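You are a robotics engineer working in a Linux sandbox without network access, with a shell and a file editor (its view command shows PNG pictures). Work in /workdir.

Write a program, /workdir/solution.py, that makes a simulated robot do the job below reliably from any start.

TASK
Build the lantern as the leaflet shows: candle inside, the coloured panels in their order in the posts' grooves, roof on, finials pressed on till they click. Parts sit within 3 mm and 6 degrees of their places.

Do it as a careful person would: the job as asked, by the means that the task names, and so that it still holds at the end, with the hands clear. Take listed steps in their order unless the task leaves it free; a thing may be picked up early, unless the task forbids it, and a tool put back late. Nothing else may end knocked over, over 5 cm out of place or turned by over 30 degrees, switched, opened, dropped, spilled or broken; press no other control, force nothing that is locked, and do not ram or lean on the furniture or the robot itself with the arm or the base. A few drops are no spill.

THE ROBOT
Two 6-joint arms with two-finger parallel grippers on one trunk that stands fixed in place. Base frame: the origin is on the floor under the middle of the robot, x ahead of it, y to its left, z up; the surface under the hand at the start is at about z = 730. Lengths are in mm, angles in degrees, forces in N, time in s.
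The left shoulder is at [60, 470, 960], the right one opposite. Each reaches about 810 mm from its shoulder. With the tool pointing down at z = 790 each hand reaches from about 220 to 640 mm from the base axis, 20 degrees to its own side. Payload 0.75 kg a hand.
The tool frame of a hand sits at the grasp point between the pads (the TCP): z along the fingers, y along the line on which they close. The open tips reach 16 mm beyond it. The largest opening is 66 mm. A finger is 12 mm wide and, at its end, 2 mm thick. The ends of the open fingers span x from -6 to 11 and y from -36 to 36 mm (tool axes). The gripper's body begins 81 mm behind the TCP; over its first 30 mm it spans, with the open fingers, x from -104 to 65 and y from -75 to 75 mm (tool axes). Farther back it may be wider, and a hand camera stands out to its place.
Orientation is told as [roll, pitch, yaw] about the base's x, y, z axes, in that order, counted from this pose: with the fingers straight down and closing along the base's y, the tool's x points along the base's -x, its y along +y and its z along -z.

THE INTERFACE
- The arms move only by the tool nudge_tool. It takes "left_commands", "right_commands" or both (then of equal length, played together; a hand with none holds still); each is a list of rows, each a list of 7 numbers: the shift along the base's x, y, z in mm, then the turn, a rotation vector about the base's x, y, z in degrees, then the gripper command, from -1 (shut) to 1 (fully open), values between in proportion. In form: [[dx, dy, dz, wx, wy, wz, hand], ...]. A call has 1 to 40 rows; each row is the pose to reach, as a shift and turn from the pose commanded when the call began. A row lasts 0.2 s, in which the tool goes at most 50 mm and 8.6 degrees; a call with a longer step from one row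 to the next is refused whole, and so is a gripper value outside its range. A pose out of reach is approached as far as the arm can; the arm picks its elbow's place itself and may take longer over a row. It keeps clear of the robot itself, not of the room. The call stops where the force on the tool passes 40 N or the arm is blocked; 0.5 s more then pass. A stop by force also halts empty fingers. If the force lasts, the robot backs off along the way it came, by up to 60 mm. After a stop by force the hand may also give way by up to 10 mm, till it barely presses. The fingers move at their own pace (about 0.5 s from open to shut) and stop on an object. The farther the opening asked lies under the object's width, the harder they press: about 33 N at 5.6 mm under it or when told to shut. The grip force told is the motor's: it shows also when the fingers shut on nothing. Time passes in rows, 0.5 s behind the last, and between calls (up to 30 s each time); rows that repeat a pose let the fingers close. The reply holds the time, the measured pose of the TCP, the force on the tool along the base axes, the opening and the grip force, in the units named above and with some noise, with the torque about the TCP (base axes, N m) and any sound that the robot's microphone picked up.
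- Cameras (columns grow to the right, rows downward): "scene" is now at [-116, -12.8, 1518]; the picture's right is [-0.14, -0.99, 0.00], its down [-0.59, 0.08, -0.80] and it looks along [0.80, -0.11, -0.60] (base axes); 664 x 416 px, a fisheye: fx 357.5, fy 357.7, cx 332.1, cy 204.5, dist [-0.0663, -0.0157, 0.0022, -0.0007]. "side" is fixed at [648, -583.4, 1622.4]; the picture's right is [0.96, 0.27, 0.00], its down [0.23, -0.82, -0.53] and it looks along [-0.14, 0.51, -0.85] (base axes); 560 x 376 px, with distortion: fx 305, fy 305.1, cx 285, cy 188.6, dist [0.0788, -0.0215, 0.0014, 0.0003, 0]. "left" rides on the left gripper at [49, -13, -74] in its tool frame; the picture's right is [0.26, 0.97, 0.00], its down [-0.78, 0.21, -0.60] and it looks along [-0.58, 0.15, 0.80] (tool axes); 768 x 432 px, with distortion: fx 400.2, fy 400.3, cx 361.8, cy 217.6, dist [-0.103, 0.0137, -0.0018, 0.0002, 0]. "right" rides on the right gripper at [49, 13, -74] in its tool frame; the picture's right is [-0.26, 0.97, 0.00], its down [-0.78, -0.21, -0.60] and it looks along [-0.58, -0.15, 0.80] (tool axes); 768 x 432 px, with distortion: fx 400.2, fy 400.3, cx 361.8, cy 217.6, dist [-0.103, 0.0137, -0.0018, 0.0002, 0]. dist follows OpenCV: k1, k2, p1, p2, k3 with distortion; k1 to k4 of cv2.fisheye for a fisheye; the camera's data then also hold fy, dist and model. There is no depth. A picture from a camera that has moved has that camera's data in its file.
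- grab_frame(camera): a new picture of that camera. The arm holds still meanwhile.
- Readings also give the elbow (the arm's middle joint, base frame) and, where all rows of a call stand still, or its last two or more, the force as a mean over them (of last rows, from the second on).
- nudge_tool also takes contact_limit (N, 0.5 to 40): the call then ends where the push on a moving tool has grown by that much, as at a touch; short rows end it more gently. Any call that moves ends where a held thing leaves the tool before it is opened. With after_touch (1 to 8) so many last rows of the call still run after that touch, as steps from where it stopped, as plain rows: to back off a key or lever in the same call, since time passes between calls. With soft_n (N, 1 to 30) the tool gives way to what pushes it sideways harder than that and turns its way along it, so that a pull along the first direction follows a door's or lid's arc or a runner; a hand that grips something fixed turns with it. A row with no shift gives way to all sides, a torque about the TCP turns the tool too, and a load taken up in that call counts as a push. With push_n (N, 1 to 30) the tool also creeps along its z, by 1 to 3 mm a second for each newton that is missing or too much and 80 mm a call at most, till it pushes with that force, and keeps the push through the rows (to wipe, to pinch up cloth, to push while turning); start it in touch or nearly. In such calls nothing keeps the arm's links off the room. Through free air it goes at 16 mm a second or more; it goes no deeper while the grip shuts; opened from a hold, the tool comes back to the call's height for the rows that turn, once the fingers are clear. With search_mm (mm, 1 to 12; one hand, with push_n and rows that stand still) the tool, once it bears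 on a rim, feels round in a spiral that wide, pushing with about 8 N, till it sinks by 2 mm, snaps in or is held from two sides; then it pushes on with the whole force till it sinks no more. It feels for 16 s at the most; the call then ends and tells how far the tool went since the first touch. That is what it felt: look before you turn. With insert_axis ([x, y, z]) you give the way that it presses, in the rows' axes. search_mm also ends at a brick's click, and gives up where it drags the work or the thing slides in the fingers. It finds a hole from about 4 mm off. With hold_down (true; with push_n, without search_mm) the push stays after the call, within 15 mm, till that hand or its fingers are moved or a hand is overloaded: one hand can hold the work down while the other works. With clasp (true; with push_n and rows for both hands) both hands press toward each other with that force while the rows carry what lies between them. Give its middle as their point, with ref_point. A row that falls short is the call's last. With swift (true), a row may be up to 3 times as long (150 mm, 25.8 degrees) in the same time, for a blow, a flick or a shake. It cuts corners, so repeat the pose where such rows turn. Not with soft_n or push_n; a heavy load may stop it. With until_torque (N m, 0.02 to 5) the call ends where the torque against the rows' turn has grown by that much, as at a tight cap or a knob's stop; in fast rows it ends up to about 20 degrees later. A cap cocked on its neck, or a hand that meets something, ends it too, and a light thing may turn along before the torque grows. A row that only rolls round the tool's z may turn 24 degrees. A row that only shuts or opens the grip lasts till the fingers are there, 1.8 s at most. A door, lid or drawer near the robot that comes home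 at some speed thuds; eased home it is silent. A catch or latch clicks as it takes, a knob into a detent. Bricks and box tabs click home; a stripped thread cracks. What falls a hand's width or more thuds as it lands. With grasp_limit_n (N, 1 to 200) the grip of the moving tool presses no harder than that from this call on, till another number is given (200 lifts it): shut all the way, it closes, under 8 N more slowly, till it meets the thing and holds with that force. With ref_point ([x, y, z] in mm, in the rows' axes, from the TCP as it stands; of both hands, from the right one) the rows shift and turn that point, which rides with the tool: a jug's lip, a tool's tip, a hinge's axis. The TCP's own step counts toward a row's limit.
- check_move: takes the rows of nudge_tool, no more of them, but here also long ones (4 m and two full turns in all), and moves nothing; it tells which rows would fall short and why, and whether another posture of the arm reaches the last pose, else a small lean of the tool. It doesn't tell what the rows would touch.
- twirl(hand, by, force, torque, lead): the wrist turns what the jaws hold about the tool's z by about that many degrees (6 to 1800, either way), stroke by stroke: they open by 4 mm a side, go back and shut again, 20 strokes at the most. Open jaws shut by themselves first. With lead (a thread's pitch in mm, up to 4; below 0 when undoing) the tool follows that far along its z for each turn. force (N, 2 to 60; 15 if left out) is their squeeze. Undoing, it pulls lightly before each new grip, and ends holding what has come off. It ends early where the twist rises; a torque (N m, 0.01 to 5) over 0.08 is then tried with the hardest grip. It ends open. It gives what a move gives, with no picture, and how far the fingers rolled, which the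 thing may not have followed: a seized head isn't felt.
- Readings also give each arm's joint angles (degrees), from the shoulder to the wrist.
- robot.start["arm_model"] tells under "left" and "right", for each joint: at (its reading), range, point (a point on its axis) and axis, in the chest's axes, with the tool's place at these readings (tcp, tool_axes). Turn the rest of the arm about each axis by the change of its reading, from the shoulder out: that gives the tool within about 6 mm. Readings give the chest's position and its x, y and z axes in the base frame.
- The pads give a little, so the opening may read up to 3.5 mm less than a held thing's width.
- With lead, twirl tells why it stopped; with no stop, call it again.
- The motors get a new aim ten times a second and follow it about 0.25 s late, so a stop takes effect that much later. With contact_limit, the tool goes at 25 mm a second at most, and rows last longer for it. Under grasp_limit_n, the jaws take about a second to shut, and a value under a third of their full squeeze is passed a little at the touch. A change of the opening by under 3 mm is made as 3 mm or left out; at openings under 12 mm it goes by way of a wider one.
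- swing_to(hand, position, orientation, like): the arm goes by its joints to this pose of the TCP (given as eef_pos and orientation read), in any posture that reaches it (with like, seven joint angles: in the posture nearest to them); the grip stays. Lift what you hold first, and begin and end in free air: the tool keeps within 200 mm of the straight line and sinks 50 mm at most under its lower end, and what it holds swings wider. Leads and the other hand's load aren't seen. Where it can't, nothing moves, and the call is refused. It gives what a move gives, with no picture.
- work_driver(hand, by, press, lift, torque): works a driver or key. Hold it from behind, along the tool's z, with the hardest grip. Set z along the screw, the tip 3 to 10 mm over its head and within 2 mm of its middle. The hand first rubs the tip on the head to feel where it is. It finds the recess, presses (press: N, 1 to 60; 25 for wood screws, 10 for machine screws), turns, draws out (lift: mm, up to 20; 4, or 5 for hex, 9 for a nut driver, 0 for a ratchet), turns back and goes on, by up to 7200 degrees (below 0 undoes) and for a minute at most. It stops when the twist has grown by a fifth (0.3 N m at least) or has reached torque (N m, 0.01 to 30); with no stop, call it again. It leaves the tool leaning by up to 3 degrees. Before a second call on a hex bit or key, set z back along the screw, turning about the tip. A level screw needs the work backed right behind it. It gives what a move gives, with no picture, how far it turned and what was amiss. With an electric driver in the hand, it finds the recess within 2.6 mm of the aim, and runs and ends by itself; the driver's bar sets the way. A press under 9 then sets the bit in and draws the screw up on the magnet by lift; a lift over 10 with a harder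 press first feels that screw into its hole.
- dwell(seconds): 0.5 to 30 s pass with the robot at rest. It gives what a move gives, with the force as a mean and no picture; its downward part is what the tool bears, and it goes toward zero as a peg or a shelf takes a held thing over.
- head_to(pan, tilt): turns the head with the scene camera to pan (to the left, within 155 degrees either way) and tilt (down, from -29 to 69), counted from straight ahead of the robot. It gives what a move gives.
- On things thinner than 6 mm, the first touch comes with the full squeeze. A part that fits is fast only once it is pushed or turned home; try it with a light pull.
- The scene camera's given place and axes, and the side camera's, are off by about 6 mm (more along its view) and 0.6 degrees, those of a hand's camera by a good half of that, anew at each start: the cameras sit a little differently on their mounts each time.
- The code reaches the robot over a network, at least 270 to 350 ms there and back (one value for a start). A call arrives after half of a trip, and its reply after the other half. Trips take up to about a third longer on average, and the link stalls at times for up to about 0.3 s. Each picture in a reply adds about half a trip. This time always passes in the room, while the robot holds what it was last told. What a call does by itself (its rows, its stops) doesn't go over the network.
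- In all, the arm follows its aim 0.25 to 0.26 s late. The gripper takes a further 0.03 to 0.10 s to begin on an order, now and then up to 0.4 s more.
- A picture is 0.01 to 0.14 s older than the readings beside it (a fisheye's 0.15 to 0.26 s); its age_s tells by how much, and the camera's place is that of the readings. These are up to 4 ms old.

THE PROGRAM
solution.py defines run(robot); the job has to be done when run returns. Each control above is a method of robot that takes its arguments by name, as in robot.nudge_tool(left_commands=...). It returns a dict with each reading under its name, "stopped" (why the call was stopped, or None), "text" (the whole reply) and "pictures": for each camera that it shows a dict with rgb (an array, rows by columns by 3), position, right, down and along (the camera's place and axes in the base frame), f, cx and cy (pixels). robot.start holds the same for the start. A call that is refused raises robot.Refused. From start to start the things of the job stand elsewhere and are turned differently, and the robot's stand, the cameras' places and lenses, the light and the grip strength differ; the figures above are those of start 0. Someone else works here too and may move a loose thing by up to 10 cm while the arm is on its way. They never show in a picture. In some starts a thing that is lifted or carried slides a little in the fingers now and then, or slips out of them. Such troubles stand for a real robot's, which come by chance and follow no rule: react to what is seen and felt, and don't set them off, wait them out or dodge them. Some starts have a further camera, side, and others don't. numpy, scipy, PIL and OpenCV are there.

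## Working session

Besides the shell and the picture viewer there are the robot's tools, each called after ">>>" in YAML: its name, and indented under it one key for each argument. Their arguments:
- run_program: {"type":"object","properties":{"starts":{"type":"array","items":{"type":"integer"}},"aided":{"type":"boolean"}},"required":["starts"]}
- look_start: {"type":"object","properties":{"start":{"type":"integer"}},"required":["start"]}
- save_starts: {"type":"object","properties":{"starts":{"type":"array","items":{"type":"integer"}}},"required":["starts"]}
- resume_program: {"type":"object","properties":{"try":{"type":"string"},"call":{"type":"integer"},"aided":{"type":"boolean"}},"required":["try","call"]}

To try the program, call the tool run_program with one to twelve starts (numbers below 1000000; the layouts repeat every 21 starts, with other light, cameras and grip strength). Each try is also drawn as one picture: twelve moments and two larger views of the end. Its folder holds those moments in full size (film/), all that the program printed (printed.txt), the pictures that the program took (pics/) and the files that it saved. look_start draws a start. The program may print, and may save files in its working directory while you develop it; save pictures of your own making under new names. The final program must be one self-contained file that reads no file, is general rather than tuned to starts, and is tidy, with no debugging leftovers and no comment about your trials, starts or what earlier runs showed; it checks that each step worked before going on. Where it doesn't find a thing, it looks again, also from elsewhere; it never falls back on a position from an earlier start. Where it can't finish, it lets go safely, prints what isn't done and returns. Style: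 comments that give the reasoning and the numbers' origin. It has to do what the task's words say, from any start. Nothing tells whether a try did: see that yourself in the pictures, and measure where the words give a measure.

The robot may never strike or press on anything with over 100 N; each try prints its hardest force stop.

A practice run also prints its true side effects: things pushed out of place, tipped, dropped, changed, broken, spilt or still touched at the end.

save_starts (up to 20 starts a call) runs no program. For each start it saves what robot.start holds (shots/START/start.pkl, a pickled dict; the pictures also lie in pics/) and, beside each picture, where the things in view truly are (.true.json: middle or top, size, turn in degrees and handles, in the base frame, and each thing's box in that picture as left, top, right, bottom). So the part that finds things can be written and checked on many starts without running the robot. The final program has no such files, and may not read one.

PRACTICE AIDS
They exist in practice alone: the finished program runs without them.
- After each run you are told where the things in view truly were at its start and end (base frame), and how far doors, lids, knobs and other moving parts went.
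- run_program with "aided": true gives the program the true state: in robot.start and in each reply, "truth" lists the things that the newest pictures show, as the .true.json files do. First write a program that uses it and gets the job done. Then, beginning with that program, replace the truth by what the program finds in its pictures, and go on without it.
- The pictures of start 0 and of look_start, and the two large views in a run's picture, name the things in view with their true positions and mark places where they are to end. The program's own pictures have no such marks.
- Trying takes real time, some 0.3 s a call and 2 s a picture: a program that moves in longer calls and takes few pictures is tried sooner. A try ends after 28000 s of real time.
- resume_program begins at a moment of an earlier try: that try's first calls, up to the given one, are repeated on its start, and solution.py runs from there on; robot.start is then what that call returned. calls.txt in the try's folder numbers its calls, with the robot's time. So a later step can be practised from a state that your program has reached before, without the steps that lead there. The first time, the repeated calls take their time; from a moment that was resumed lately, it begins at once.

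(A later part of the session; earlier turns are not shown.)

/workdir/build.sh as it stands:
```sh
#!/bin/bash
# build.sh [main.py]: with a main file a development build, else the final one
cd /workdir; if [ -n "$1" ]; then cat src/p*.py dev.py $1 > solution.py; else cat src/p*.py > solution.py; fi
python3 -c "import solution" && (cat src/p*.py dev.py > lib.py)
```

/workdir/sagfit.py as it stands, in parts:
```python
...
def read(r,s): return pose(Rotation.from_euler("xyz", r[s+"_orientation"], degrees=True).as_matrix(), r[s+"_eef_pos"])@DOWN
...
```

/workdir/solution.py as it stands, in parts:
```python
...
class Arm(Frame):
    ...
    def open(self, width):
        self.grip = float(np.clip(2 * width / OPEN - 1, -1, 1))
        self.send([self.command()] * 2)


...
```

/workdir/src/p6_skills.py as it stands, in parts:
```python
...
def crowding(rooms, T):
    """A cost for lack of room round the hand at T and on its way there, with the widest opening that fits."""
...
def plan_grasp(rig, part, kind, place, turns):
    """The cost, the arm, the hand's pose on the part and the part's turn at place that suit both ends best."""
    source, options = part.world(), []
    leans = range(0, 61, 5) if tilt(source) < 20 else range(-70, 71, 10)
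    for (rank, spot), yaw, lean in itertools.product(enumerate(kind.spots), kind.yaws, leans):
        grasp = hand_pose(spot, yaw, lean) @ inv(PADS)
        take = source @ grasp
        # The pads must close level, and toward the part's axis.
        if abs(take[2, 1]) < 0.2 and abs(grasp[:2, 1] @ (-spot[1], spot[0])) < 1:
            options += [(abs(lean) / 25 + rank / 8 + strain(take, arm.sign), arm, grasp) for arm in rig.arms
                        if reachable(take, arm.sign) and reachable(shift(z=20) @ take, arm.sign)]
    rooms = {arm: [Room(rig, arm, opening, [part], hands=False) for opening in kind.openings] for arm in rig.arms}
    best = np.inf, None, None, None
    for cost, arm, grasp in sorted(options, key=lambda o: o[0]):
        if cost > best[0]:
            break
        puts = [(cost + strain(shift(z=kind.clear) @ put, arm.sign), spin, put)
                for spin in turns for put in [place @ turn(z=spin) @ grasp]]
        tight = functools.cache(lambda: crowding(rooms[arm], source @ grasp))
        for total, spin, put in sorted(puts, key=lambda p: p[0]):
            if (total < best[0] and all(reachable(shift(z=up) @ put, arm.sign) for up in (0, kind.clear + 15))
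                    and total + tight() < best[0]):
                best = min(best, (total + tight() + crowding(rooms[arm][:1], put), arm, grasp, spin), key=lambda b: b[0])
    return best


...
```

```bash
cd /workdir && python3 - <<'E'
p='src/p6_skills.py'
s=open(p).read()
old="""                best = min(best, (total + tight() + crowding(rooms[arm][:1], put), arm, grasp, spin), key=lambda b: b[0])
"""
new="""                total += tight() + crowding(rooms[arm][:1], put)
                best = min(best, (total, arm, grasp, spin), key=lambda b: b[0])
"""
assert old in s
open(p,'w').write(s.replace(old,new))
E
awk 'length>120' src/p*.py; ./build.sh && wc -l solution.py && cp -r src bak/src_050 && head -60 solution.py && cat src/p5_rig.py
```

```text
1997 solution.py
"""Builds the lantern: holder, candle, four posts, four panels, roof and four finials, as the leaflet orders them.

The arms are soft and truly lie some millimetres and degrees off their readings, while the parts have
about a millimetre of play. So everything is steered by sight: outlines of the parts are fitted to the
pictures, and one filter learns from them both the parts' places and the arms' errors. The base is
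first slid to where both hands reach it. Then one hand sets each part in while the other one watches,
and the part is checked in its seat before the next one is taken. Lengths are in mm, angles in degrees.
"""

import functools
import itertools

import cv2
import numpy as np
from scipy.linalg import block_diag
from scipy.optimize import linear_sum_assignment
from scipy.spatial import ConvexHull
from scipy.spatial.transform import Rotation


class Trouble(Exception):
    """A step did not work; the text says what was noticed."""


class Missing(Trouble):
    """A part has to be sought anew."""

    def __init__(self, part, noticed="is not where it was"):
        super().__init__(f"the {part.name} {noticed}")
        self.part = part


class Dropped(Missing):
    """The fingers do not hold the part."""


# ---------------------------------------------------------------------------
# Poses: 4 x 4 matrices in mm. Six-vectors hold a shift and a rotation vector.
# ---------------------------------------------------------------------------

DEG = np.pi / 180
norm = np.linalg.norm


def pose(R=None, p=(0, 0, 0)):
    T = np.eye(4)
    T[:3, 3] = p
    if R is not None:
        T[:3, :3] = R
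    return T


def shift(x=0, y=0, z=0):
    return pose(None, (x, y, z))


def turn(x=0, y=0, z=0):
    return pose(cv2.Rodrigues(np.array([x, y, z], float) * DEG)[0])


# ---------------------------------------------------------------------------
# The robot with what it knows: looking, and getting about without touching
# ---------------------------------------------------------------------------

TABLE = 730
LOW = TABLE + 22   # trays and racks reach about this high; they are not mapped, but kept above
FAR, SIDE = 660, 620   # the work lies within these; beyond stand walls and the leaflet, which leans back
DECK_FRONT, DECK_TOP = 168, 840   # the slab that carries the arms
DECK = Shape(50).box((-400, DECK_FRONT), (-600, 600), (700, DECK_TOP), PLAIN)


class Rig:
    def __init__(self, robot):
        self.robot, self.reply, self.belief = robot, robot.start, Belief()
        self.left, self.right = self.arms = [Arm(self, "left"), Arm(self, "right")]
        self.head = Frame(self.belief, sigmas=(4, 4, 7, 0.4, 0.4, 0.4))   # the scene camera, as the task gives it
        self.parts = []
        self.whole = Frame(self.belief)   # a part with all that sits on it, taken as one thing
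        # Where a part may stand, 4 mm apart. The first overview cuts this down to the table.
        self.spots = np.array(list(itertools.product(range(DECK_FRONT, FAR, 4), range(-SIDE, SIDE, 4), [0.0])))
        self.surveyed = False
        self.calls = 0
        self.clicks = 0   # catches heard to take, less those heard to let go

    def call(self, control, **arguments):
        self.reply, self.calls = getattr(self.robot, control)(**arguments), self.calls + 1
        heard = str(self.reply.get("heard"))
        self.clicks += heard.count("snap") + heard.count("click") - heard.count("pop")
        for arm in self.arms:
            arm.refresh()

    def other(self, arm):
        return self.right if arm is self.left else self.left

    def borne(self, frame):
        """The parts in this hand, or on this part."""
        return [part for part in self.parts if part.parent is frame]

    def bodies(self, but=()):
        """Shapes and frames of both hands and of all parts whose places are known."""
        hands = [(hand_shape(round(arm.opening)), arm) for arm in self.arms]
        return [(s, f) for s, f in hands + [(p.shape, p) for p in self.parts if p.known()] if f not in but]

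    def whole_shape(self, part):
        shape = Shape(3)
        for piece in [part] + self.borne(part):
            shape.add(piece.shape, inv(part.world()) @ piece.world())
        return shape

    # -- looking

    def picture(self, arm):
        view = View(self.robot.grab_frame(camera=arm.side)["pictures"][arm.side])
        arm.refresh(arm.bias @ view.told @ inv(arm.camera.nominal))   # it may have crept since the last reading
        view.camera = arm.camera
        if not arm.mounted and arm.opening > OPEN - 3:
            self.cover(view, arm)
            arm.mounted = self.measure(view, arm, finger_edges(arm.opening), 0.5)
        return view

    def overview(self, pan=0):
        self.call("head_to", pan=pan, tilt=46)
        view = View(self.robot.grab_frame(camera="scene")["pictures"]["scene"])
        view.camera, self.head.nominal = self.head, view.told
        return view

    def cover(self, view, *frames):
        """Tell the view what may hide these frames' shapes."""
        eye = inv(view.camera.world())
        view.cover = [(s, eye @ f.world()) for s, f in self.bodies(frames)] + [(DECK, eye)]

    def measure(self, view, frame, shape, least):
        """Fit a shape in the picture and learn from it, if at least this share of its edges is found."""
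        if len(view.edges(shape, inv(view.camera.world()) @ frame.world())[0]) < 20:
            return None
        expected, J, spread = self.belief.relative(view.camera, frame)
        T, information, found, surprise = match(view, shape, expected, spread)
        if found < least or surprise > 5:
            return False
        self.belief.update(J, spread, untwist(inv(expected) @ T), information)
        return True

    def see(self, view, part, least=0.5):
        """Measure a part: True if it is there, False if not, None if it is out of sight.

        A strip of the base is easy to mistake, the lantern as a whole is not; so that is fitted
        first. Its parts have play, so it tells the base's place only to a millimetre."""
        seen = None
        if self.borne(part):
            self.whole.put(part, np.eye(4), (1, 1, 0.5, 0.5, 0.5, 0.7))
            self.cover(view, part, *self.borne(part))
            if not (seen := self.measure(view, self.whole, self.whole_shape(part), least)):
                return seen
        self.cover(view, part)
        alone = self.measure(view, part, part.shape, least)
        return seen or alone

    def seek(self, views, part, wider, about=np.eye(4)):
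        """The same over several pictures. A part that fits in none is sought again with more doubt."""
        seen = {self.see(view, part) for view in views} - {None}
        if seen == {False}:
            before = self.belief.P.copy()
            part.doubt(wider, about)
            seen = {self.see(view, part, least=0.6) for view in views} - {None}
            if True not in seen:
                self.belief.P = before
        return max(seen, default=None)

    def face(self, arm, points, distance, lean, liking, subjects=()):
        """Bring the open hand to a place from which the points are in plain sight.

        liking(yaw) ranks the directions; distance and lean are kept as well as may be."""
        points = np.atleast_2d(points)
        eye, room = arm.camera.local()[:3, 3], Room(self, arm, OPEN)
        # The ray that passes between the fingertips, where the picture is widest.
        ray = unit((-0.47, -eye[1] / 100, 0.88))
        cover = [(s, inv(f.world())) for s, f in self.bodies([arm, *subjects])] + [(DECK, np.eye(4))]
        places = itertools.product(range(-180, 180, 15), range(-10, 55, 10), range(distance, distance + 161, 40))
        options = [(liking(y) + abs(t - lean) / 30 + (f - distance) / 80, y, t, f) for y, t, f in places]
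        best = np.inf, None
        for cost, yaw, tip, far in sorted(options):
            if cost > best[0]:
                break
            T = hand_pose((0, 0, 0), yaw, tip)
            T = shift(*points.mean(0) - apply(T, eye + far * ray)) @ T
            if reachable(T, arm.sign, 12) and room.left(T) > 25:
                cost += 4 * np.any([s.hides(apply(W @ T, eye), apply(W, points)) for s, W in cover], 0).mean()
                if cost < best[0] and route(room, arm, T)[0] > 0.8:
                    best = cost, T
        if best[1] is None:
            raise Trouble(f"the {arm.side} hand has no place to look from")
        self.travel(arm, best[1], OPEN)

    # -- getting about

    def travel(self, arm, goal, opening=None):
        """Go to a pose in free air, and have the fingers this far open there."""
        if opening and opening < arm.opening - 3:
            arm.open(opening)
        room = Room(self, arm, arm.opening)
        for _ in range(8):   # fingers that are still among the parts rise straight out
            left, up = room.left(arm.world()), shift(z=20) @ arm.world()
            if left >= 8 or room.left(up) < left - 2 or not reachable(up, arm.sign):
                break
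            arm.follow(up, 5, touching=True)
        ease, path = route(room, arm, goal)
        if ease < 0.4:
            raise Trouble(f"the {arm.side} hand has no free way")
        first, last = arm.q - inverse(arm.world(), arm.sign), inverse(arm.to_read(goal), arm.sign) - path[-1]
        arm.drive([q + first + (last - first) * (k + 1) / len(path) for k, q in enumerate(path)])
        arm.hang()
        if opening and opening > arm.opening + 3:
            arm.open(opening)

    def rest(self, *arms):
        for arm in arms:
            if norm(arm.world()[:3, 3] - rest_pose(arm)[:3, 3]) > 30:
                self.travel(arm, rest_pose(arm))


def rest_pose(arm):
    """Beside the work and above all parts, out of the head camera's way."""
    return hand_pose((305, 420 * arm.sign, 1030), -10 * arm.sign)


def raised(T, height, sign):
    """T lifted to this height at least, and drawn toward the shoulder as far as its reach demands."""
    T = shift(z=max(0, height - T[2, 3])) @ T
    w = wrist(T) - shoulder(sign)
    most = np.sqrt(max((REACH - 10) ** 2 - w[2] ** 2, 0))
    return shift(*unit(w[:2]) * min(0, most - norm(w[:2]))) @ T


def route(room, arm, goal):
    """The simplest roomy way, or else the least tight: its share of the room wanted, and its joint angles."""
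    start, outward = arm.world(), shift(y=130 * arm.sign)
    ends = [(T[:3, 3], room.left(T)) for T in (start, goal)]
    detours = [], [outward @ start], [outward @ goal], [outward @ start, outward @ goal], [rest_pose(arm)]
    best = -np.inf, None
    for via, height in itertools.product(detours, (0, 860, 920, 980, 1040, 1100)):
        stops = [start] + [raised(T, height, arm.sign) for T in [start] + via + [goal]] + [goal]
        path, ease = joint_path([inverse(T, arm.sign) for T in stops], arm.sign), 1
        for q in path:
            T = forward(q, arm.sign)[0]
            # On its way the arm trails by a centimetre or two; near the ends there may be less room.
            wanted = np.clip(min(left - 3 + 0.15 * norm(T[:3, 3] - p) for p, left in ends), 2, 25)
            leaning = min(JOINT_LOW[1], arm.q[1]) - q[1]
            ease = min(ease, room.left(T) / wanted, 2 - leaning / 3)
            if ease < best[0]:
                break
        if ease == 1:
            return ease, path
        if ease > best[0] + 0.04:
            best = ease, path
    return best


def joint_path(stops, sign):
    """Joint angles through the stops, in steps of 30 mm or 6 degrees at most."""
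    path = []
    for a, b in zip(stops, stops[1:]):
        d = offset(forward(a, sign)[0], forward(b, sign)[0])
        n = int(np.ceil(max(norm(d[:3]) / 30, norm(d[3:]) / 6, np.abs(b - a).max() / 7) - 1e-3))
        path += [a + (b - a) * (k + 1) / n for k in range(n)]
    return path or stops[-1:]


class Room:
    """Tells how far a hand, with what it holds, would be from everything else."""

    def __init__(self, rig, arm, opening, ignore=(), hands=True):
        held = rig.borne(arm)
        self.own = [(hand_shape(round(opening)), np.eye(4))] + [(p.shape, p.local()) for p in held if p not in ignore]
        others = rig.bodies([arm, *held, *ignore] + ([] if hands else rig.arms))
        self.cloud = np.vstack([np.zeros((0, 3))] + [apply(f.world(), s.cloud()) for s, f in others])
        self.wrist = wrist(rig.other(arm).world()) if hands else np.full(3, np.inf)
        # The robot keeps off its deck by where it reads its hand to be, so that has to be clear as well.
        self.deck = (DECK_FRONT, DECK_TOP + 20) + np.maximum(offset(arm.read, arm.world())[[0, 2]], 0)
        self.side = max(SIDE, abs(arm.world()[1, 3]) + 150)   # a hand may be parked farther out

    def left(self, T, floor=LOW):
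        room = min(norm(wrist(T) - self.wrist) - 140, self.side - abs(wrist(T)[1]))
        for shape, local in self.own:
            x, y, z = apply(T @ local, shape.corners).T
            room = min(room, shape.distance(apply(inv(T @ local), self.cloud)), z.min() - floor + 10,
                       np.maximum(x - self.deck[0], z - self.deck[1]).min(), (FAR + (z - TABLE) / 2 - x).min(),
                       self.side - np.abs(y).max())
        return room
```

>>> run_program:
  starts: [221,222,223,224,225,226,227,228,229,230,231,232]

```text
start 221: the program ran to its end; ended at 1676 s after 985 calls; force stops 0; side effects: none; picture: runs/050_start221/film.png
truly, at the start (base frame, mm): lantern base middle [569.0, -104.0, 741.0], turned -97.0 degrees; candle holder middle [454.0, 214.0, 751.0], turned -34.0 degrees; battery candle middle [365.0, 216.0, 748.0], turned 129.0 degrees; grooved post middle [593.0, 253.0, 812.0], turned -90.0 degrees; red panel middle [556.0, -285.0, 792.0], turned -92.0 degrees; grooved post middle [593.0, 193.0, 812.0], turned 0.0 degrees; yellow panel middle [469.0, -281.0, 792.0], turned -92.0 degrees; grooved post middle [593.0, 133.0, 812.0], turned 0.0 degrees; green panel middle [600.0, -287.0, 792.0], turned -92.0 degrees; grooved post middle [593.0, 73.0, 812.0], turned -90.0 degrees; blue panel middle [513.0, -283.0, 792.0], turned -92.0 degrees; domed roof middle [531.0, -424.0, 766.0], turned -92.0 degrees; brass finial middle [473.0, 123.0, 751.0], turned -90.0 degrees; brass finial middle [473.0, 68.0, 751.0], turned -90.0 degrees; brass finial middle [525.0, 123.0, 751.0], turned -90.0 degrees; brass finial middle [525.0, 68.0, 751.0], turned -90.0 degrees
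truly, at the end (base frame, mm): lantern base middle [314.0, -14.0, 741.0], turned -91.0 degrees; candle holder middle [314.0, -15.0, 753.0], turned -64.0 degrees; battery candle middle [314.0, -15.0, 779.0], turned 113.0 degrees; grooved post middle [265.0, 36.0, 812.0], turned -88.0 degrees; red panel middle [265.0, -14.0, 808.0], turned -91.0 degrees; grooved post middle [364.0, -65.0, 812.0], turned 89.0 degrees; yellow panel middle [314.0, -65.0, 808.0], turned 179.0 degrees; grooved post middle [263.0, -64.0, 812.0], turned -4.0 degrees; green panel middle [365.0, -15.0, 808.0], turned -91.0 degrees; grooved post middle [365.0, 35.0, 812.0], turned 179.0 degrees; blue panel middle [315.0, 36.0, 808.0], turned 179.0 degrees; domed roof middle [314.0, -14.0, 897.0], turned 0.0 degrees; brass finial middle [365.0, 35.0, 891.0], turned -105.0 degrees; brass finial middle [263.0, -64.0, 891.0], turned -105.0 degrees; brass finial middle [265.0, 36.0, 891.0], turned -107.0 degrees; brass finial middle [364.0, -65.0, 891.0], turned -105.0 degrees
The lantern is built.

start 222: the program ran to its end; ended at 1699 s after 937 calls; force stops 0; side effects: none; picture: runs/050_start222/film.png
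truly, at the start (base frame, mm): lantern base middle [528.0, -97.0, 741.0], turned -90.0 degrees; candle holder middle [375.0, 307.0, 745.0], turned 58.0 degrees; battery candle middle [313.0, 202.0, 748.0], turned -118.0 degrees; grooved post middle [593.0, 253.0, 812.0], turned -90.0 degrees; red panel middle [548.0, -276.0, 792.0], turned -90.0 degrees; grooved post middle [593.0, 193.0, 812.0], turned 0.0 degrees; yellow panel middle [460.0, -276.0, 792.0], turned -90.0 degrees; grooved post middle [593.0, 133.0, 812.0], turned 0.0 degrees; green panel middle [592.0, -276.0, 792.0], turned -90.0 degrees; grooved post middle [593.0, 73.0, 812.0], turned -90.0 degrees; blue panel middle [504.0, -276.0, 792.0], turned -90.0 degrees; domed roof middle [528.0, -416.0, 766.0], turned -90.0 degrees; brass finial middle [473.0, 123.0, 751.0], turned -90.0 degrees; brass finial middle [473.0, 68.0, 751.0], turned -90.0 degrees; brass finial middle [525.0, 123.0, 751.0], turned -90.0 degrees; brass finial middle [525.0, 68.0, 751.0], turned -90.0 degrees
truly, at the end (base frame, mm): lantern base middle [322.0, -8.0, 741.0], turned -89.0 degrees; candle holder middle [321.0, -9.0, 753.0], turned 30.0 degrees; battery candle middle [322.0, -9.0, 779.0], turned -132.0 degrees; grooved post middle [271.0, 40.0, 812.0], turned -87.0 degrees; red panel middle [272.0, -10.0, 808.0], turned -89.0 degrees; grooved post middle [373.0, -57.0, 812.0], turned 92.0 degrees; yellow panel middle [323.0, -59.0, 808.0], turned -178.0 degrees; grooved post middle [273.0, -60.0, 812.0], turned -1.0 degrees; green panel middle [372.0, -7.0, 808.0], turned -88.0 degrees; grooved post middle [371.0, 43.0, 812.0], turned -178.0 degrees; blue panel middle [321.0, 42.0, 808.0], turned -178.0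 degrees; domed roof middle [322.0, -8.0, 897.0], turned 1.0 degrees; brass finial middle [371.0, 43.0, 891.0], turned -134.0 degrees; brass finial middle [271.0, 40.0, 891.0], turned -119.0 degrees; brass finial middle [273.0, -60.0, 891.0], turned -141.0 degrees; brass finial middle [373.0, -57.0, 891.0], turned -104.0 degrees
The lantern is built.

start 223: the program ran to its end; ended at 1620 s after 910 calls; force stops 0; side effects: none; picture: runs/050_start223/film.png
truly, at the start (base frame, mm): lantern base middle [571.0, -111.0, 741.0], turned -89.0 degrees; candle holder middle [287.0, 199.0, 745.0], turned 51.0 degrees; battery candle middle [478.0, 206.0, 754.0], turned -70.0 degrees; grooved post middle [593.0, 253.0, 812.0], turned -90.0 degrees; red panel middle [558.0, -277.0, 792.0], turned -90.0 degrees; grooved post middle [593.0, 193.0, 812.0], turned 0.0 degrees; yellow panel middle [470.0, -277.0, 792.0], turned -90.0 degrees; grooved post middle [593.0, 133.0, 812.0], turned 0.0 degrees; green panel middle [602.0, -277.0, 792.0], turned -90.0 degrees; grooved post middle [593.0, 73.0, 812.0], turned -90.0 degrees; blue panel middle [514.0, -277.0, 792.0], turned -90.0 degrees; domed roof middle [538.0, -417.0, 766.0], turned -90.0 degrees; brass finial middle [473.0, 123.0, 751.0], turned -90.0 degrees; brass finial middle [473.0, 68.0, 751.0], turned -90.0 degrees; brass finial middle [525.0, 123.0, 751.0], turned -90.0 degrees; brass finial middle [525.0, 68.0, 751.0], turned -90.0 degrees
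truly, at the end (base frame, mm): lantern base middle [319.0, -11.0, 741.0], turned -90.0 degrees; candle holder middle [320.0, -10.0, 753.0], turned 54.0 degrees; battery candle middle [321.0, -9.0, 779.0], turned -67.0 degrees; grooved post middle [269.0, 39.0, 812.0], turned -87.0 degrees; red panel middle [269.0, -11.0, 808.0], turned -90.0 degrees; grooved post middle [369.0, -61.0, 813.0], turned 90.0 degrees; yellow panel middle [320.0, -61.0, 808.0], turned -179.0 degrees; grooved post middle [269.0, -61.0, 812.0], turned 0.0 degrees; green panel middle [370.0, -11.0, 808.0], turned -90.0 degrees; grooved post middle [369.0, 39.0, 812.0], turned 179.0 degrees; blue panel middle [319.0, 40.0, 808.0], turned 180.0 degrees; domed roof middle [319.0, -11.0, 897.0], turned 0.0 degrees; brass finial middle [269.0, 39.0, 891.0], turned -103.0 degrees; brass finial middle [369.0, 39.0, 891.0], turned -121.0 degrees; brass finial middle [269.0, -61.0, 891.0], turned -135.0 degrees; brass finial middle [369.0, -61.0, 891.0], turned -108.0 degrees
The lantern is built.

start 224: the program ran to its end; ended at 1662 s after 948 calls; force stops 0; side effects: none; picture: runs/050_start224/film.png
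truly, at the start (base frame, mm): lantern base middle [590.0, -114.0, 741.0], turned -95.0 degrees; candle holder middle [501.0, 353.0, 745.0], turned 95.0 degrees; battery candle middle [390.0, 196.0, 748.0], turned 107.0 degrees; grooved post middle [593.0, 253.0, 812.0], turned -90.0 degrees; red panel middle [558.0, -277.0, 792.0], turned -90.0 degrees; grooved post middle [593.0, 193.0, 812.0], turned 0.0 degrees; yellow panel middle [470.0, -277.0, 792.0], turned -90.0 degrees; grooved post middle [593.0, 133.0, 812.0], turned 0.0 degrees; green panel middle [602.0, -277.0, 792.0], turned -90.0 degrees; grooved post middle [593.0, 73.0, 812.0], turned -90.0 degrees; blue panel middle [514.0, -277.0, 792.0], turned -90.0 degrees; domed roof middle [538.0, -417.0, 766.0], turned -90.0 degrees; brass finial middle [473.0, 123.0, 751.0], turned -90.0 degrees; brass finial middle [473.0, 68.0, 751.0], turned -90.0 degrees; brass finial middle [525.0, 123.0, 751.0], turned -90.0 degrees; brass finial middle [525.0, 68.0, 751.0], turned -90.0 degrees
truly, at the end (base frame, mm): lantern base middle [315.0, -4.0, 741.0], turned -90.0 degrees; candle holder middle [315.0, -3.0, 753.0], turned 50.0 degrees; battery candle middle [315.0, -4.0, 779.0], turned 92.0 degrees; grooved post middle [265.0, 46.0, 812.0], turned -90.0 degrees; red panel middle [265.0, -4.0, 808.0], turned -90.0 degrees; grooved post middle [366.0, -53.0, 812.0], turned 90.0 degrees; yellow panel middle [315.0, -54.0, 808.0], turned 180.0 degrees; grooved post middle [265.0, -54.0, 812.0], turned -1.0 degrees; green panel middle [366.0, -3.0, 808.0], turned -90.0 degrees; grooved post middle [365.0, 47.0, 812.0], turned -179.0 degrees; blue panel middle [316.0, 47.0, 808.0], turned -180.0 degrees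; domed roof middle [315.0, -4.0, 897.0], turned 0.0 degrees; brass finial middle [365.0, 47.0, 891.0], turned -139.0 degrees; brass finial middle [265.0, 46.0, 891.0], turned -121.0 degrees; brass finial middle [265.0, -54.0, 891.0], turned -134.0 degrees; brass finial middle [366.0, -53.0, 891.0], turned -106.0 degrees
The lantern is built.

start 225: the program ran to its end; ended at 1731 s after 988 calls; force stops 0; side effects: none; picture: runs/050_start225/film.png
truly, at the start (base frame, mm): lantern base middle [543.0, -103.0, 741.0], turned -92.0 degrees; candle holder middle [419.0, 250.0, 747.0], turned 118.0 degrees; battery candle middle [331.0, 326.0, 748.0], turned 98.0 degrees; grooved post middle [593.0, 253.0, 812.0], turned -90.0 degrees; red panel middle [533.0, -277.0, 792.0], turned -90.0 degrees; grooved post middle [593.0, 193.0, 812.0], turned 0.0 degrees; yellow panel middle [445.0, -277.0, 792.0], turned -90.0 degrees; grooved post middle [593.0, 133.0, 812.0], turned 0.0 degrees; green panel middle [577.0, -277.0, 792.0], turned -90.0 degrees; grooved post middle [593.0, 73.0, 812.0], turned -90.0 degrees; blue panel middle [489.0, -277.0, 792.0], turned -90.0 degrees; domed roof middle [514.0, -417.0, 766.0], turned -90.0 degrees; brass finial middle [473.0, 123.0, 751.0], turned -90.0 degrees; brass finial middle [473.0, 68.0, 751.0], turned -90.0 degrees; brass finial middle [525.0, 123.0, 751.0], turned -90.0 degrees; brass finial middle [525.0, 68.0, 751.0], turned -90.0 degrees
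truly, at the end (base frame, mm): lantern base middle [325.0, -11.0, 741.0], turned -91.0 degrees; candle holder middle [325.0, -11.0, 753.0], turned 87.0 degrees; battery candle middle [324.0, -11.0, 779.0], turned 67.0 degrees; grooved post middle [275.0, 40.0, 812.0], turned -91.0 degrees; red panel middle [275.0, -11.0, 808.0], turned -90.0 degrees; grooved post middle [374.0, -62.0, 812.0], turned 89.0 degrees; yellow panel middle [325.0, -62.0, 808.0], turned 179.0 degrees; grooved post middle [274.0, -61.0, 812.0], turned -2.0 degrees; green panel middle [374.0, -12.0, 808.0], turned -91.0 degrees; grooved post middle [375.0, 38.0, 812.0], turned 178.0 degrees; blue panel middle [325.0, 39.0, 808.0], turned 179.0 degrees; domed roof middle [325.0, -11.0, 897.0], turned -1.0 degrees; brass finial middle [275.0, 40.0, 891.0], turned -108.0 degrees; brass finial middle [375.0, 38.0, 891.0], turned -151.0 degrees; brass finial middle [274.0, -61.0, 891.0], turned -135.0 degrees; brass finial middle [374.0, -62.0, 891.0], turned -107.0 degrees
The lantern is built.

start 226: the program ran to its end; ended at 1703 s after 976 calls; force stops 0; side effects: none; picture: runs/050_start226/film.png
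truly, at the start (base frame, mm): lantern base middle [575.0, -99.0, 741.0], turned -90.0 degrees; candle holder middle [488.0, 348.0, 745.0], turned 48.0 degrees; battery candle middle [324.0, 228.0, 748.0], turned -151.0 degrees; grooved post middle [593.0, 253.0, 812.0], turned -90.0 degrees; red panel middle [549.0, -282.0, 792.0], turned -87.0 degrees; grooved post middle [593.0, 193.0, 812.0], turned 0.0 degrees; yellow panel middle [461.0, -286.0, 792.0], turned -87.0 degrees; grooved post middle [593.0, 133.0, 812.0], turned 0.0 degrees; green panel middle [593.0, -280.0, 792.0], turned -87.0 degrees; grooved post middle [593.0, 73.0, 812.0], turned -90.0 degrees; blue panel middle [505.0, -284.0, 792.0], turned -87.0 degrees; domed roof middle [536.0, -423.0, 766.0], turned -87.0 degrees; brass finial middle [473.0, 123.0, 751.0], turned -90.0 degrees; brass finial middle [473.0, 68.0, 751.0], turned -90.0 degrees; brass finial middle [525.0, 123.0, 751.0], turned -90.0 degrees; brass finial middle [525.0, 68.0, 751.0], turned -90.0 degrees
truly, at the end (base frame, mm): lantern base middle [325.0, -18.0, 741.0], turned -92.0 degrees; candle holder middle [325.0, -18.0, 753.0], turned 3.0 degrees; battery candle middle [325.0, -17.0, 779.0], turned -152.0 degrees; grooved post middle [277.0, 34.0, 812.0], turned -88.0 degrees; red panel middle [276.0, -15.0, 808.0], turned -92.0 degrees; grooved post middle [374.0, -69.0, 812.0], turned 88.0 degrees; yellow panel middle [323.0, -68.0, 808.0], turned 178.0 degrees; grooved post middle [274.0, -66.0, 812.0], turned -2.0 degrees; green panel middle [376.0, -20.0, 808.0], turned -92.0 degrees; grooved post middle [377.0, 31.0, 812.0], turned 178.0 degrees; blue panel middle [327.0, 33.0, 808.0], turned 178.0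 degrees; domed roof middle [326.0, -18.0, 897.0], turned -2.0 degrees; brass finial middle [277.0, 34.0, 891.0], turned -107.0 degrees; brass finial middle [274.0, -66.0, 891.0], turned -62.0 degrees; brass finial middle [377.0, 31.0, 891.0], turned -73.0 degrees; brass finial middle [374.0, -69.0, 891.0], turned -107.0 degrees
The lantern is built.

start 227: the program ran to its end; ended at 1661 s after 942 calls; force stops 0; side effects: none; picture: runs/050_start227/film.png
truly, at the start (base frame, mm): lantern base middle [551.0, -95.0, 741.0], turned -86.0 degrees; candle holder middle [321.0, 261.0, 745.0], turned 13.0 degrees; battery candle middle [494.0, 253.0, 754.0], turned -29.0 degrees; grooved post middle [593.0, 253.0, 812.0], turned -90.0 degrees; red panel middle [558.0, -277.0, 792.0], turned -90.0 degrees; grooved post middle [593.0, 193.0, 812.0], turned 0.0 degrees; yellow panel middle [470.0, -277.0, 792.0], turned -90.0 degrees; grooved post middle [593.0, 133.0, 812.0], turned 0.0 degrees; green panel middle [602.0, -277.0, 792.0], turned -90.0 degrees; grooved post middle [593.0, 73.0, 812.0], turned -90.0 degrees; blue panel middle [514.0, -277.0, 792.0], turned -90.0 degrees; domed roof middle [538.0, -417.0, 766.0], turned -90.0 degrees; brass finial middle [473.0, 123.0, 751.0], turned -90.0 degrees; brass finial middle [473.0, 68.0, 751.0], turned -90.0 degrees; brass finial middle [525.0, 123.0, 751.0], turned -90.0 degrees; brass finial middle [525.0, 68.0, 751.0], turned -90.0 degrees
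truly, at the end (base frame, mm): lantern base middle [328.0, -14.0, 741.0], turned -92.0 degrees; candle holder middle [329.0, -14.0, 753.0], turned -4.0 degrees; battery candle middle [329.0, -15.0, 779.0], turned -31.0 degrees; grooved post middle [280.0, 37.0, 812.0], turned -93.0 degrees; red panel middle [278.0, -13.0, 808.0], turned -92.0 degrees; grooved post middle [377.0, -65.0, 812.0], turned 88.0 degrees; yellow panel middle [327.0, -65.0, 808.0], turned 179.0 degrees; grooved post middle [277.0, -63.0, 812.0], turned -2.0 degrees; green panel middle [378.0, -15.0, 808.0], turned -92.0 degrees; grooved post middle [380.0, 35.0, 812.0], turned 179.0 degrees; blue panel middle [330.0, 36.0, 808.0], turned 179.0 degrees; domed roof middle [329.0, -14.0, 897.0], turned -1.0 degrees; brass finial middle [280.0, 37.0, 891.0], turned -106.0 degrees; brass finial middle [277.0, -63.0, 891.0], turned -46.0 degrees; brass finial middle [380.0, 35.0, 891.0], turned -76.0 degrees; brass finial middle [377.0, -65.0, 891.0], turned -107.0 degrees
Trouble: the candle is not where it was
The lantern is built.

start 228: the program ran to its end; ended at 1691 s after 953 calls; force stops 0; side effects: none; picture: runs/050_start228/film.png
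truly, at the start (base frame, mm): lantern base middle [562.0, -91.0, 741.0], turned -76.0 degrees; candle holder middle [373.0, 249.0, 745.0], turned 141.0 degrees; battery candle middle [467.0, 252.0, 754.0], turned -58.0 degrees; grooved post middle [593.0, 253.0, 812.0], turned -90.0 degrees; red panel middle [538.0, -275.0, 792.0], turned -89.0 degrees; grooved post middle [593.0, 193.0, 812.0], turned 0.0 degrees; yellow panel middle [450.0, -277.0, 792.0], turned -89.0 degrees; grooved post middle [593.0, 133.0, 812.0], turned 0.0 degrees; green panel middle [582.0, -275.0, 792.0], turned -89.0 degrees; grooved post middle [593.0, 73.0, 812.0], turned -90.0 degrees; blue panel middle [494.0, -276.0, 792.0], turned -89.0 degrees; domed roof middle [521.0, -416.0, 766.0], turned -89.0 degrees; brass finial middle [473.0, 123.0, 751.0], turned -90.0 degrees; brass finial middle [473.0, 68.0, 751.0], turned -90.0 degrees; brass finial middle [525.0, 123.0, 751.0], turned -90.0 degrees; brass finial middle [525.0, 68.0, 751.0], turned -90.0 degrees
truly, at the end (base frame, mm): lantern base middle [315.0, -10.0, 741.0], turned -91.0 degrees; candle holder middle [315.0, -11.0, 753.0], turned 126.0 degrees; battery candle middle [314.0, -11.0, 779.0], turned -73.0 degrees; grooved post middle [266.0, 40.0, 812.0], turned -90.0 degrees; red panel middle [265.0, -10.0, 808.0], turned -90.0 degrees; grooved post middle [365.0, -61.0, 813.0], turned 90.0 degrees; yellow panel middle [315.0, -60.0, 808.0], turned 179.0 degrees; grooved post middle [265.0, -60.0, 812.0], turned -1.0 degrees; green panel middle [365.0, -11.0, 808.0], turned -90.0 degrees; grooved post middle [365.0, 39.0, 812.0], turned 179.0 degrees; blue panel middle [316.0, 40.0, 808.0], turned 179.0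 degrees; domed roof middle [315.0, -11.0, 897.0], turned 0.0 degrees; brass finial middle [266.0, 40.0, 891.0], turned -109.0 degrees; brass finial middle [365.0, 39.0, 891.0], turned -91.0 degrees; brass finial middle [265.0, -60.0, 891.0], turned -134.0 degrees; brass finial middle [365.0, -61.0, 891.0], turned -106.0 degrees
The lantern is built.

start 229: the program ran to its end; ended at 415 s after 193 calls; force stops 0; side effects: none; picture: runs/050_start229/film.png
truly, at the start (base frame, mm): lantern base middle [552.0, -110.0, 741.0], turned -84.0 degrees; candle holder middle [343.0, 254.0, 745.0], turned 58.0 degrees; battery candle middle [498.0, 193.0, 754.0], turned -90.0 degrees; grooved post middle [593.0, 253.0, 812.0], turned -90.0 degrees; red panel middle [556.0, -282.0, 792.0], turned -91.0 degrees; grooved post middle [593.0, 193.0, 812.0], turned 0.0 degrees; yellow panel middle [468.0, -281.0, 792.0], turned -91.0 degrees; grooved post middle [593.0, 133.0, 812.0], turned 0.0 degrees; green panel middle [600.0, -282.0, 792.0], turned -91.0 degrees; grooved post middle [593.0, 73.0, 812.0], turned -90.0 degrees; blue panel middle [512.0, -281.0, 792.0], turned -91.0 degrees; domed roof middle [535.0, -421.0, 766.0], turned -91.0 degrees; brass finial middle [473.0, 123.0, 751.0], turned -90.0 degrees; brass finial middle [473.0, 68.0, 751.0], turned -90.0 degrees; brass finial middle [525.0, 123.0, 751.0], turned -90.0 degrees; brass finial middle [525.0, 68.0, 751.0], turned -90.0 degrees
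truly, at the end (base frame, mm): lantern base middle [320.0, -11.0, 741.0], turned -90.0 degrees; candle holder middle [320.0, -12.0, 753.0], turned 43.0 degrees; battery candle middle [409.0, 35.0, 743.0], turned -124.0 degrees; grooved post middle [593.0, 253.0, 812.0], turned -90.0 degrees; red panel middle [556.0, -282.0, 792.0], turned -91.0 degrees; grooved post middle [593.0, 193.0, 812.0], turned 0.0 degrees; yellow panel middle [468.0, -281.0, 792.0], turned -91.0 degrees; grooved post middle [593.0, 133.0, 812.0], turned 0.0 degrees; green panel middle [600.0, -282.0, 792.0], turned -91.0 degrees; grooved post middle [593.0, 73.0, 812.0], turned -90.0 degrees; blue panel middle [512.0, -281.0, 792.0], turned -91.0 degrees; domed roof middle [535.0, -421.0, 766.0], turned -91.0 degrees; brass finial middle [473.0, 123.0, 751.0], turned -90.0 degrees; brass finial middle [473.0, 68.0, 751.0], turned -90.0 degrees; brass finial middle [525.0, 123.0, 751.0], turned -90.0 degrees; brass finial middle [525.0, 68.0, 751.0], turned -90.0 degrees
Trouble: the left arm fell short (stopped in row 18 (left hand): the held thing left the tool; the commanded pose is now the measured one)
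Trouble: the candle is not where it was
Trouble: the candle is not where it was
Trouble: the candle is not where it was
Trouble: the candle is not where it was
Trouble: the candle is not where it was
Trouble: the candle is not where it was
Trouble: the candle is not where it was
Not done: a candle is not in place; a post is not in place; a post is not in place; a post is not in place; a post is not in place; a blue panel is not in place; a green panel is not in place; a yellow panel is not in place; a red panel is not in place; a roof is not in place; a finial is not in place; a finial is not in place; a finial is not in place; a finial is not in place; not all finials have clicked

start 230: the program ran to its end; ended at 1782 s after 1057 calls; force stops 0; side effects: none; picture: runs/050_start230/film.png
truly, at the start (base frame, mm): lantern base middle [591.0, -98.0, 741.0], turned -177.0 degrees; candle holder middle [304.0, 189.0, 745.0], turned 35.0 degrees; battery candle middle [498.0, 193.0, 754.0], turned -90.0 degrees; grooved post middle [593.0, 253.0, 812.0], turned -90.0 degrees; red panel middle [552.0, -279.0, 792.0], turned -92.0 degrees; grooved post middle [593.0, 193.0, 812.0], turned 0.0 degrees; yellow panel middle [464.0, -276.0, 792.0], turned -92.0 degrees; grooved post middle [593.0, 133.0, 812.0], turned 0.0 degrees; green panel middle [596.0, -281.0, 792.0], turned -92.0 degrees; grooved post middle [593.0, 73.0, 812.0], turned -90.0 degrees; blue panel middle [508.0, -278.0, 792.0], turned -92.0 degrees; domed roof middle [526.0, -418.0, 766.0], turned -92.0 degrees; brass finial middle [473.0, 123.0, 751.0], turned -90.0 degrees; brass finial middle [473.0, 68.0, 751.0], turned -90.0 degrees; brass finial middle [525.0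, 123.0, 751.0], turned -90.0 degrees; brass finial middle [525.0, 68.0, 751.0], turned -90.0 degrees
truly, at the end (base frame, mm): lantern base middle [318.0, -7.0, 741.0], turned 180.0 degrees; candle holder middle [318.0, -7.0, 753.0], turned 19.0 degrees; battery candle middle [318.0, -8.0, 779.0], turned -30.0 degrees; grooved post middle [268.0, 43.0, 812.0], turned -91.0 degrees; red panel middle [267.0, -7.0, 808.0], turned -90.0 degrees; grooved post middle [368.0, -56.0, 812.0], turned 89.0 degrees; yellow panel middle [318.0, -57.0, 808.0], turned -179.0 degrees; grooved post middle [268.0, -57.0, 812.0], turned 0.0 degrees; green panel middle [368.0, -6.0, 808.0], turned -91.0 degrees; grooved post middle [368.0, 44.0, 812.0], turned 180.0 degrees; blue panel middle [318.0, 44.0, 808.0], turned -180.0 degrees; domed roof middle [318.0, -6.0, 897.0], turned 0.0 degrees; brass finial middle [368.0, 44.0, 891.0], turned -107.0 degrees; brass finial middle [268.0, 43.0, 891.0], turned -123.0 degrees; brass finial middle [268.0, -57.0, 891.0], turned -134.0 degrees; brass finial middle [368.0, -56.0, 891.0], turned -103.0 degrees
The lantern is built.

start 231: the program ran to its end; ended at 1782 s after 1021 calls; force stops 0; side effects: none; picture: runs/050_start231/film.png
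truly, at the start (base frame, mm): lantern base middle [564.0, -75.0, 741.0], turned -90.0 degrees; candle holder middle [498.0, 263.0, 751.0], turned -90.0 degrees; battery candle middle [498.0, 193.0, 754.0], turned -90.0 degrees; grooved post middle [593.0, 253.0, 812.0], turned -90.0 degrees; red panel middle [558.0, -277.0, 792.0], turned -90.0 degrees; grooved post middle [593.0, 193.0, 812.0], turned 0.0 degrees; yellow panel middle [470.0, -277.0, 792.0], turned -90.0 degrees; grooved post middle [593.0, 133.0, 812.0], turned 0.0 degrees; green panel middle [602.0, -277.0, 792.0], turned -90.0 degrees; grooved post middle [593.0, 73.0, 812.0], turned -90.0 degrees; blue panel middle [514.0, -277.0, 792.0], turned -90.0 degrees; domed roof middle [538.0, -417.0, 766.0], turned -90.0 degrees; brass finial middle [473.0, 123.0, 751.0], turned -90.0 degrees; brass finial middle [473.0, 68.0, 751.0], turned -90.0 degrees; brass finial middle [525.0, 123.0, 751.0], turned -90.0 degrees; brass finial middle [525.0, 68.0, 751.0], turned -90.0 degrees
truly, at the end (base frame, mm): lantern base middle [316.0, -12.0, 741.0], turned -91.0 degrees; candle holder middle [317.0, -11.0, 753.0], turned 180.0 degrees; battery candle middle [318.0, -12.0, 779.0], turned -16.0 degrees; grooved post middle [267.0, 39.0, 812.0], turned -91.0 degrees; red panel middle [267.0, -11.0, 808.0], turned -91.0 degrees; grooved post middle [366.0, -62.0, 813.0], turned 89.0 degrees; yellow panel middle [316.0, -62.0, 808.0], turned 179.0 degrees; grooved post middle [266.0, -61.0, 812.0], turned -1.0 degrees; green panel middle [366.0, -12.0, 808.0], turned -91.0 degrees; grooved post middle [367.0, 38.0, 812.0], turned 178.0 degrees; blue panel middle [317.0, 39.0, 808.0], turned 179.0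 degrees; domed roof middle [317.0, -12.0, 897.0], turned 0.0 degrees; brass finial middle [267.0, 39.0, 891.0], turned -106.0 degrees; brass finial middle [367.0, 38.0, 891.0], turned -120.0 degrees; brass finial middle [266.0, -61.0, 891.0], turned -135.0 degrees; brass finial middle [366.0, -62.0, 891.0], turned -105.0 degrees
The lantern is built.

start 232: the program ran to its end; ended at 1702 s after 922 calls; force stops 0; side effects: none; picture: runs/050_start232/film.png
truly, at the start (base frame, mm): lantern base middle [536.0, -161.0, 741.0], turned -89.0 degrees; candle holder middle [480.0, 155.0, 751.0], turned 150.0 degrees; battery candle middle [351.0, 246.0, 748.0], turned -48.0 degrees; grooved post middle [593.0, 203.0, 812.0], turned -90.0 degrees; red panel middle [553.0, -332.0, 792.0], turned -87.0 degrees; grooved post middle [593.0, 143.0, 812.0], turned 0.0 degrees; yellow panel middle [465.0, -337.0, 792.0], turned -87.0 degrees; grooved post middle [593.0, 83.0, 812.0], turned 0.0 degrees; green panel middle [596.0, -330.0, 792.0], turned -87.0 degrees; grooved post middle [593.0, 23.0, 812.0], turned -90.0 degrees; blue panel middle [509.0, -334.0, 792.0], turned -87.0 degrees; domed roof middle [540.0, -473.0, 766.0], turned -87.0 degrees; brass finial middle [473.0, 73.0, 751.0], turned -90.0 degrees; brass finial middle [473.0, 18.0, 751.0], turned -90.0 degrees; brass finial middle [525.0, 73.0, 751.0], turned -90.0 degrees; brass finial middle [525.0, 18.0, 751.0], turned -90.0 degrees
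truly, at the end (base frame, mm): lantern base middle [326.0, -13.0, 741.0], turned -91.0 degrees; candle holder middle [326.0, -13.0, 753.0], turned 133.0 degrees; battery candle middle [326.0, -13.0, 779.0], turned -79.0 degrees; grooved post middle [277.0, 38.0, 812.0], turned -92.0 degrees; red panel middle [276.0, -13.0, 808.0], turned -91.0 degrees; grooved post middle [375.0, -64.0, 812.0], turned 88.0 degrees; yellow panel middle [325.0, -63.0, 808.0], turned 179.0 degrees; grooved post middle [275.0, -62.0, 812.0], turned -1.0 degrees; green panel middle [377.0, -14.0, 808.0], turned -91.0 degrees; grooved post middle [377.0, 36.0, 812.0], turned 179.0 degrees; blue panel middle [327.0, 37.0, 808.0], turned 179.0 degrees; domed roof middle [325.0, -13.0, 897.0], turned -1.0 degrees; brass finial middle [277.0, 38.0, 891.0], turned -77.0 degrees; brass finial middle [375.0, -64.0, 891.0], turned -47.0 degrees; brass finial middle [275.0, -62.0, 891.0], turned -137.0 degrees; brass finial middle [377.0, 36.0, 891.0], turned -91.0 degrees
The lantern is built.
```

```bash
cd /workdir && ls runs/050_start229 runs/050_start229/pics | head -80; grep -n "def candle_shape" -A 14 src/p2_shapes.py; grep -n "def holder_shape" -A 10 src/p2_shapes.py; cat sp.py
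```

```text
runs/050_start229:
calls.txt
film
film.png
pics
printed.txt
solution.py

runs/050_start229/pics:
000_left.json
000_left.png
000_right.json
000_right.png
000_scene.json
000_scene.png
000_side.json
000_side.png
007_scene.json
007_scene.png
010_right.json
010_right.png
012_right.json
012_right.png
015_right.json
015_right.png
043_right.json
043_right.png
046_right.json
046_right.png
050_left.json
050_left.png
052_left.json
052_left.png
057_left.json
057_left.png
059_left.json
059_left.png
073_right.json
073_right.png
074_left.json
074_left.png
084_right.json
084_right.png
085_left.json
085_left.png
088_right.json
088_right.png
089_left.json
089_left.png
099_right.json
099_right.png
100_left.json
100_left.png
103_right.json
103_right.png
104_left.json
104_left.png
109_right.json
109_right.png
116_left.json
116_left.png
121_left.json
121_left.png
145_right.json
145_right.png
151_scene.json
151_scene.png
154_left.json
154_left.png
160_scene.json
160_scene.png
162_left.json
162_left.png
168_left.json
168_left.png
170_left.json
170_left.png
174_right.json
174_right.png
176_right.json
162:def candle_shape():
163-    """Only its top shows white; its side takes on the colour of what it stands on."""
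164-    shape = Shape(2, WHITE).lathe([(19, 0), (19, 18), (6, 18)], PLAIN, [0, 1])
165-    shape.solid(np.vstack([18 * circle(20) + (0, 0, z) for z in (17, 18)]), WHITE)
166-    return shape.lathe([(2.4, 18), (4.5, 24.4), (0.7, 36)], BRASS)
167-
168-
169-def post_shape():
170-    """Its two grooves face +x and +y."""
171-    g, d = 3, 4
172-    shape = Shape(2.5).prism([(-9, -9), (9, -9), (9, -g), (d, -g), (d, g), (9, g), (9, 9),
173-                              (g, 9), (g, d), (-g, d), (-g, 9), (-9, 9)], 0, POST_TOP)
174-    for xs, ys in ((-9, d), (-9, d)), ((-9, 9), (-9, -g)), ((-9, -g), (-9, 9)), ((g, 9), (g, 9)):
175-        shape.box(xs, ys, (0, POST_TOP), WOOD)
176-    shape.step = 1.5
157:def holder_shape():
158-    shape = Shape(2, BRASS).lathe([(11.7, 0), (13, 4), (13, 17.6)], BRASS, [0])
159-    return shape.lathe([(24, 17.6), (24, HOLDER_TOP), (0, HOLDER_TOP)], BRASS, [0, 1]).ring(21.3, HOLDER_TOP)
160-
161-
162-def candle_shape():
163-    """Only its top shows white; its side takes on the colour of what it stands on."""
164-    shape = Shape(2, WHITE).lathe([(19, 0), (19, 18), (6, 18)], PLAIN, [0, 1])
165-    shape.solid(np.vstack([18 * circle(20) + (0, 0, z) for z in (17, 18)]), WHITE)
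166-    return shape.lathe([(2.4, 18), (4.5, 24.4), (0.7, 36)], BRASS)
167-
"sp.py RUN i j ... [-b box] [-k scale] [-n cols]: the saved pictures of a final-build run, by running number"
import sys,glob,cv2,argparse,numpy as np
from tl import sheet
a=argparse.ArgumentParser(); a.add_argument('run'); a.add_argument('i',nargs='*',type=int); a.add_argument('-b'); a.add_argument('-k',type=float,default=1); a.add_argument('-n',type=int,default=2); a=a.parse_args()
F=sorted(glob.glob(f'/workdir/runs/{a.run}*/pics/*.png'),key=lambda f:int(f.split('/')[-1].split('_')[0]))
C=[l.split() for l in open(glob.glob(f'/workdir/runs/{a.run}*/calls.txt')[0]) if 'grab_frame' in l]
F=[f for f in F if not f.split('/')[-1].startswith('000')]
if not a.i: print(' '.join(f"{i}:{f.split('/')[-1][:-4]}/c{c[0]}" for i,(f,c) in enumerate(zip(F,C))))
else:
    I=[]
    for i in a.i:
        im=cv2.imread(F[i])[...,::-1]
        if 'scene' not in F[i]: im=im[::-1,::-1]
        if a.b: x0,y0,x1,y1=map(int,a.b.split(',')); im=im[y0:y1,x0:x1]
        im=cv2.resize((255*(im/255.)**.7).astype(np.uint8),None,fx=a.k,fy=a.k,interpolation=cv2.INTER_CUBIC if a.k>=1 else cv2.INTER_AREA)
        cv2.putText(im,f"{i} c{C[i][0]} {F[i].split('_')[-1][:-4]}",(4,14),0,.5,(0,255,255)); I.append(im)
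    sheet(I,min(a.n,len(I)),'/workdir/v/a.png')
```

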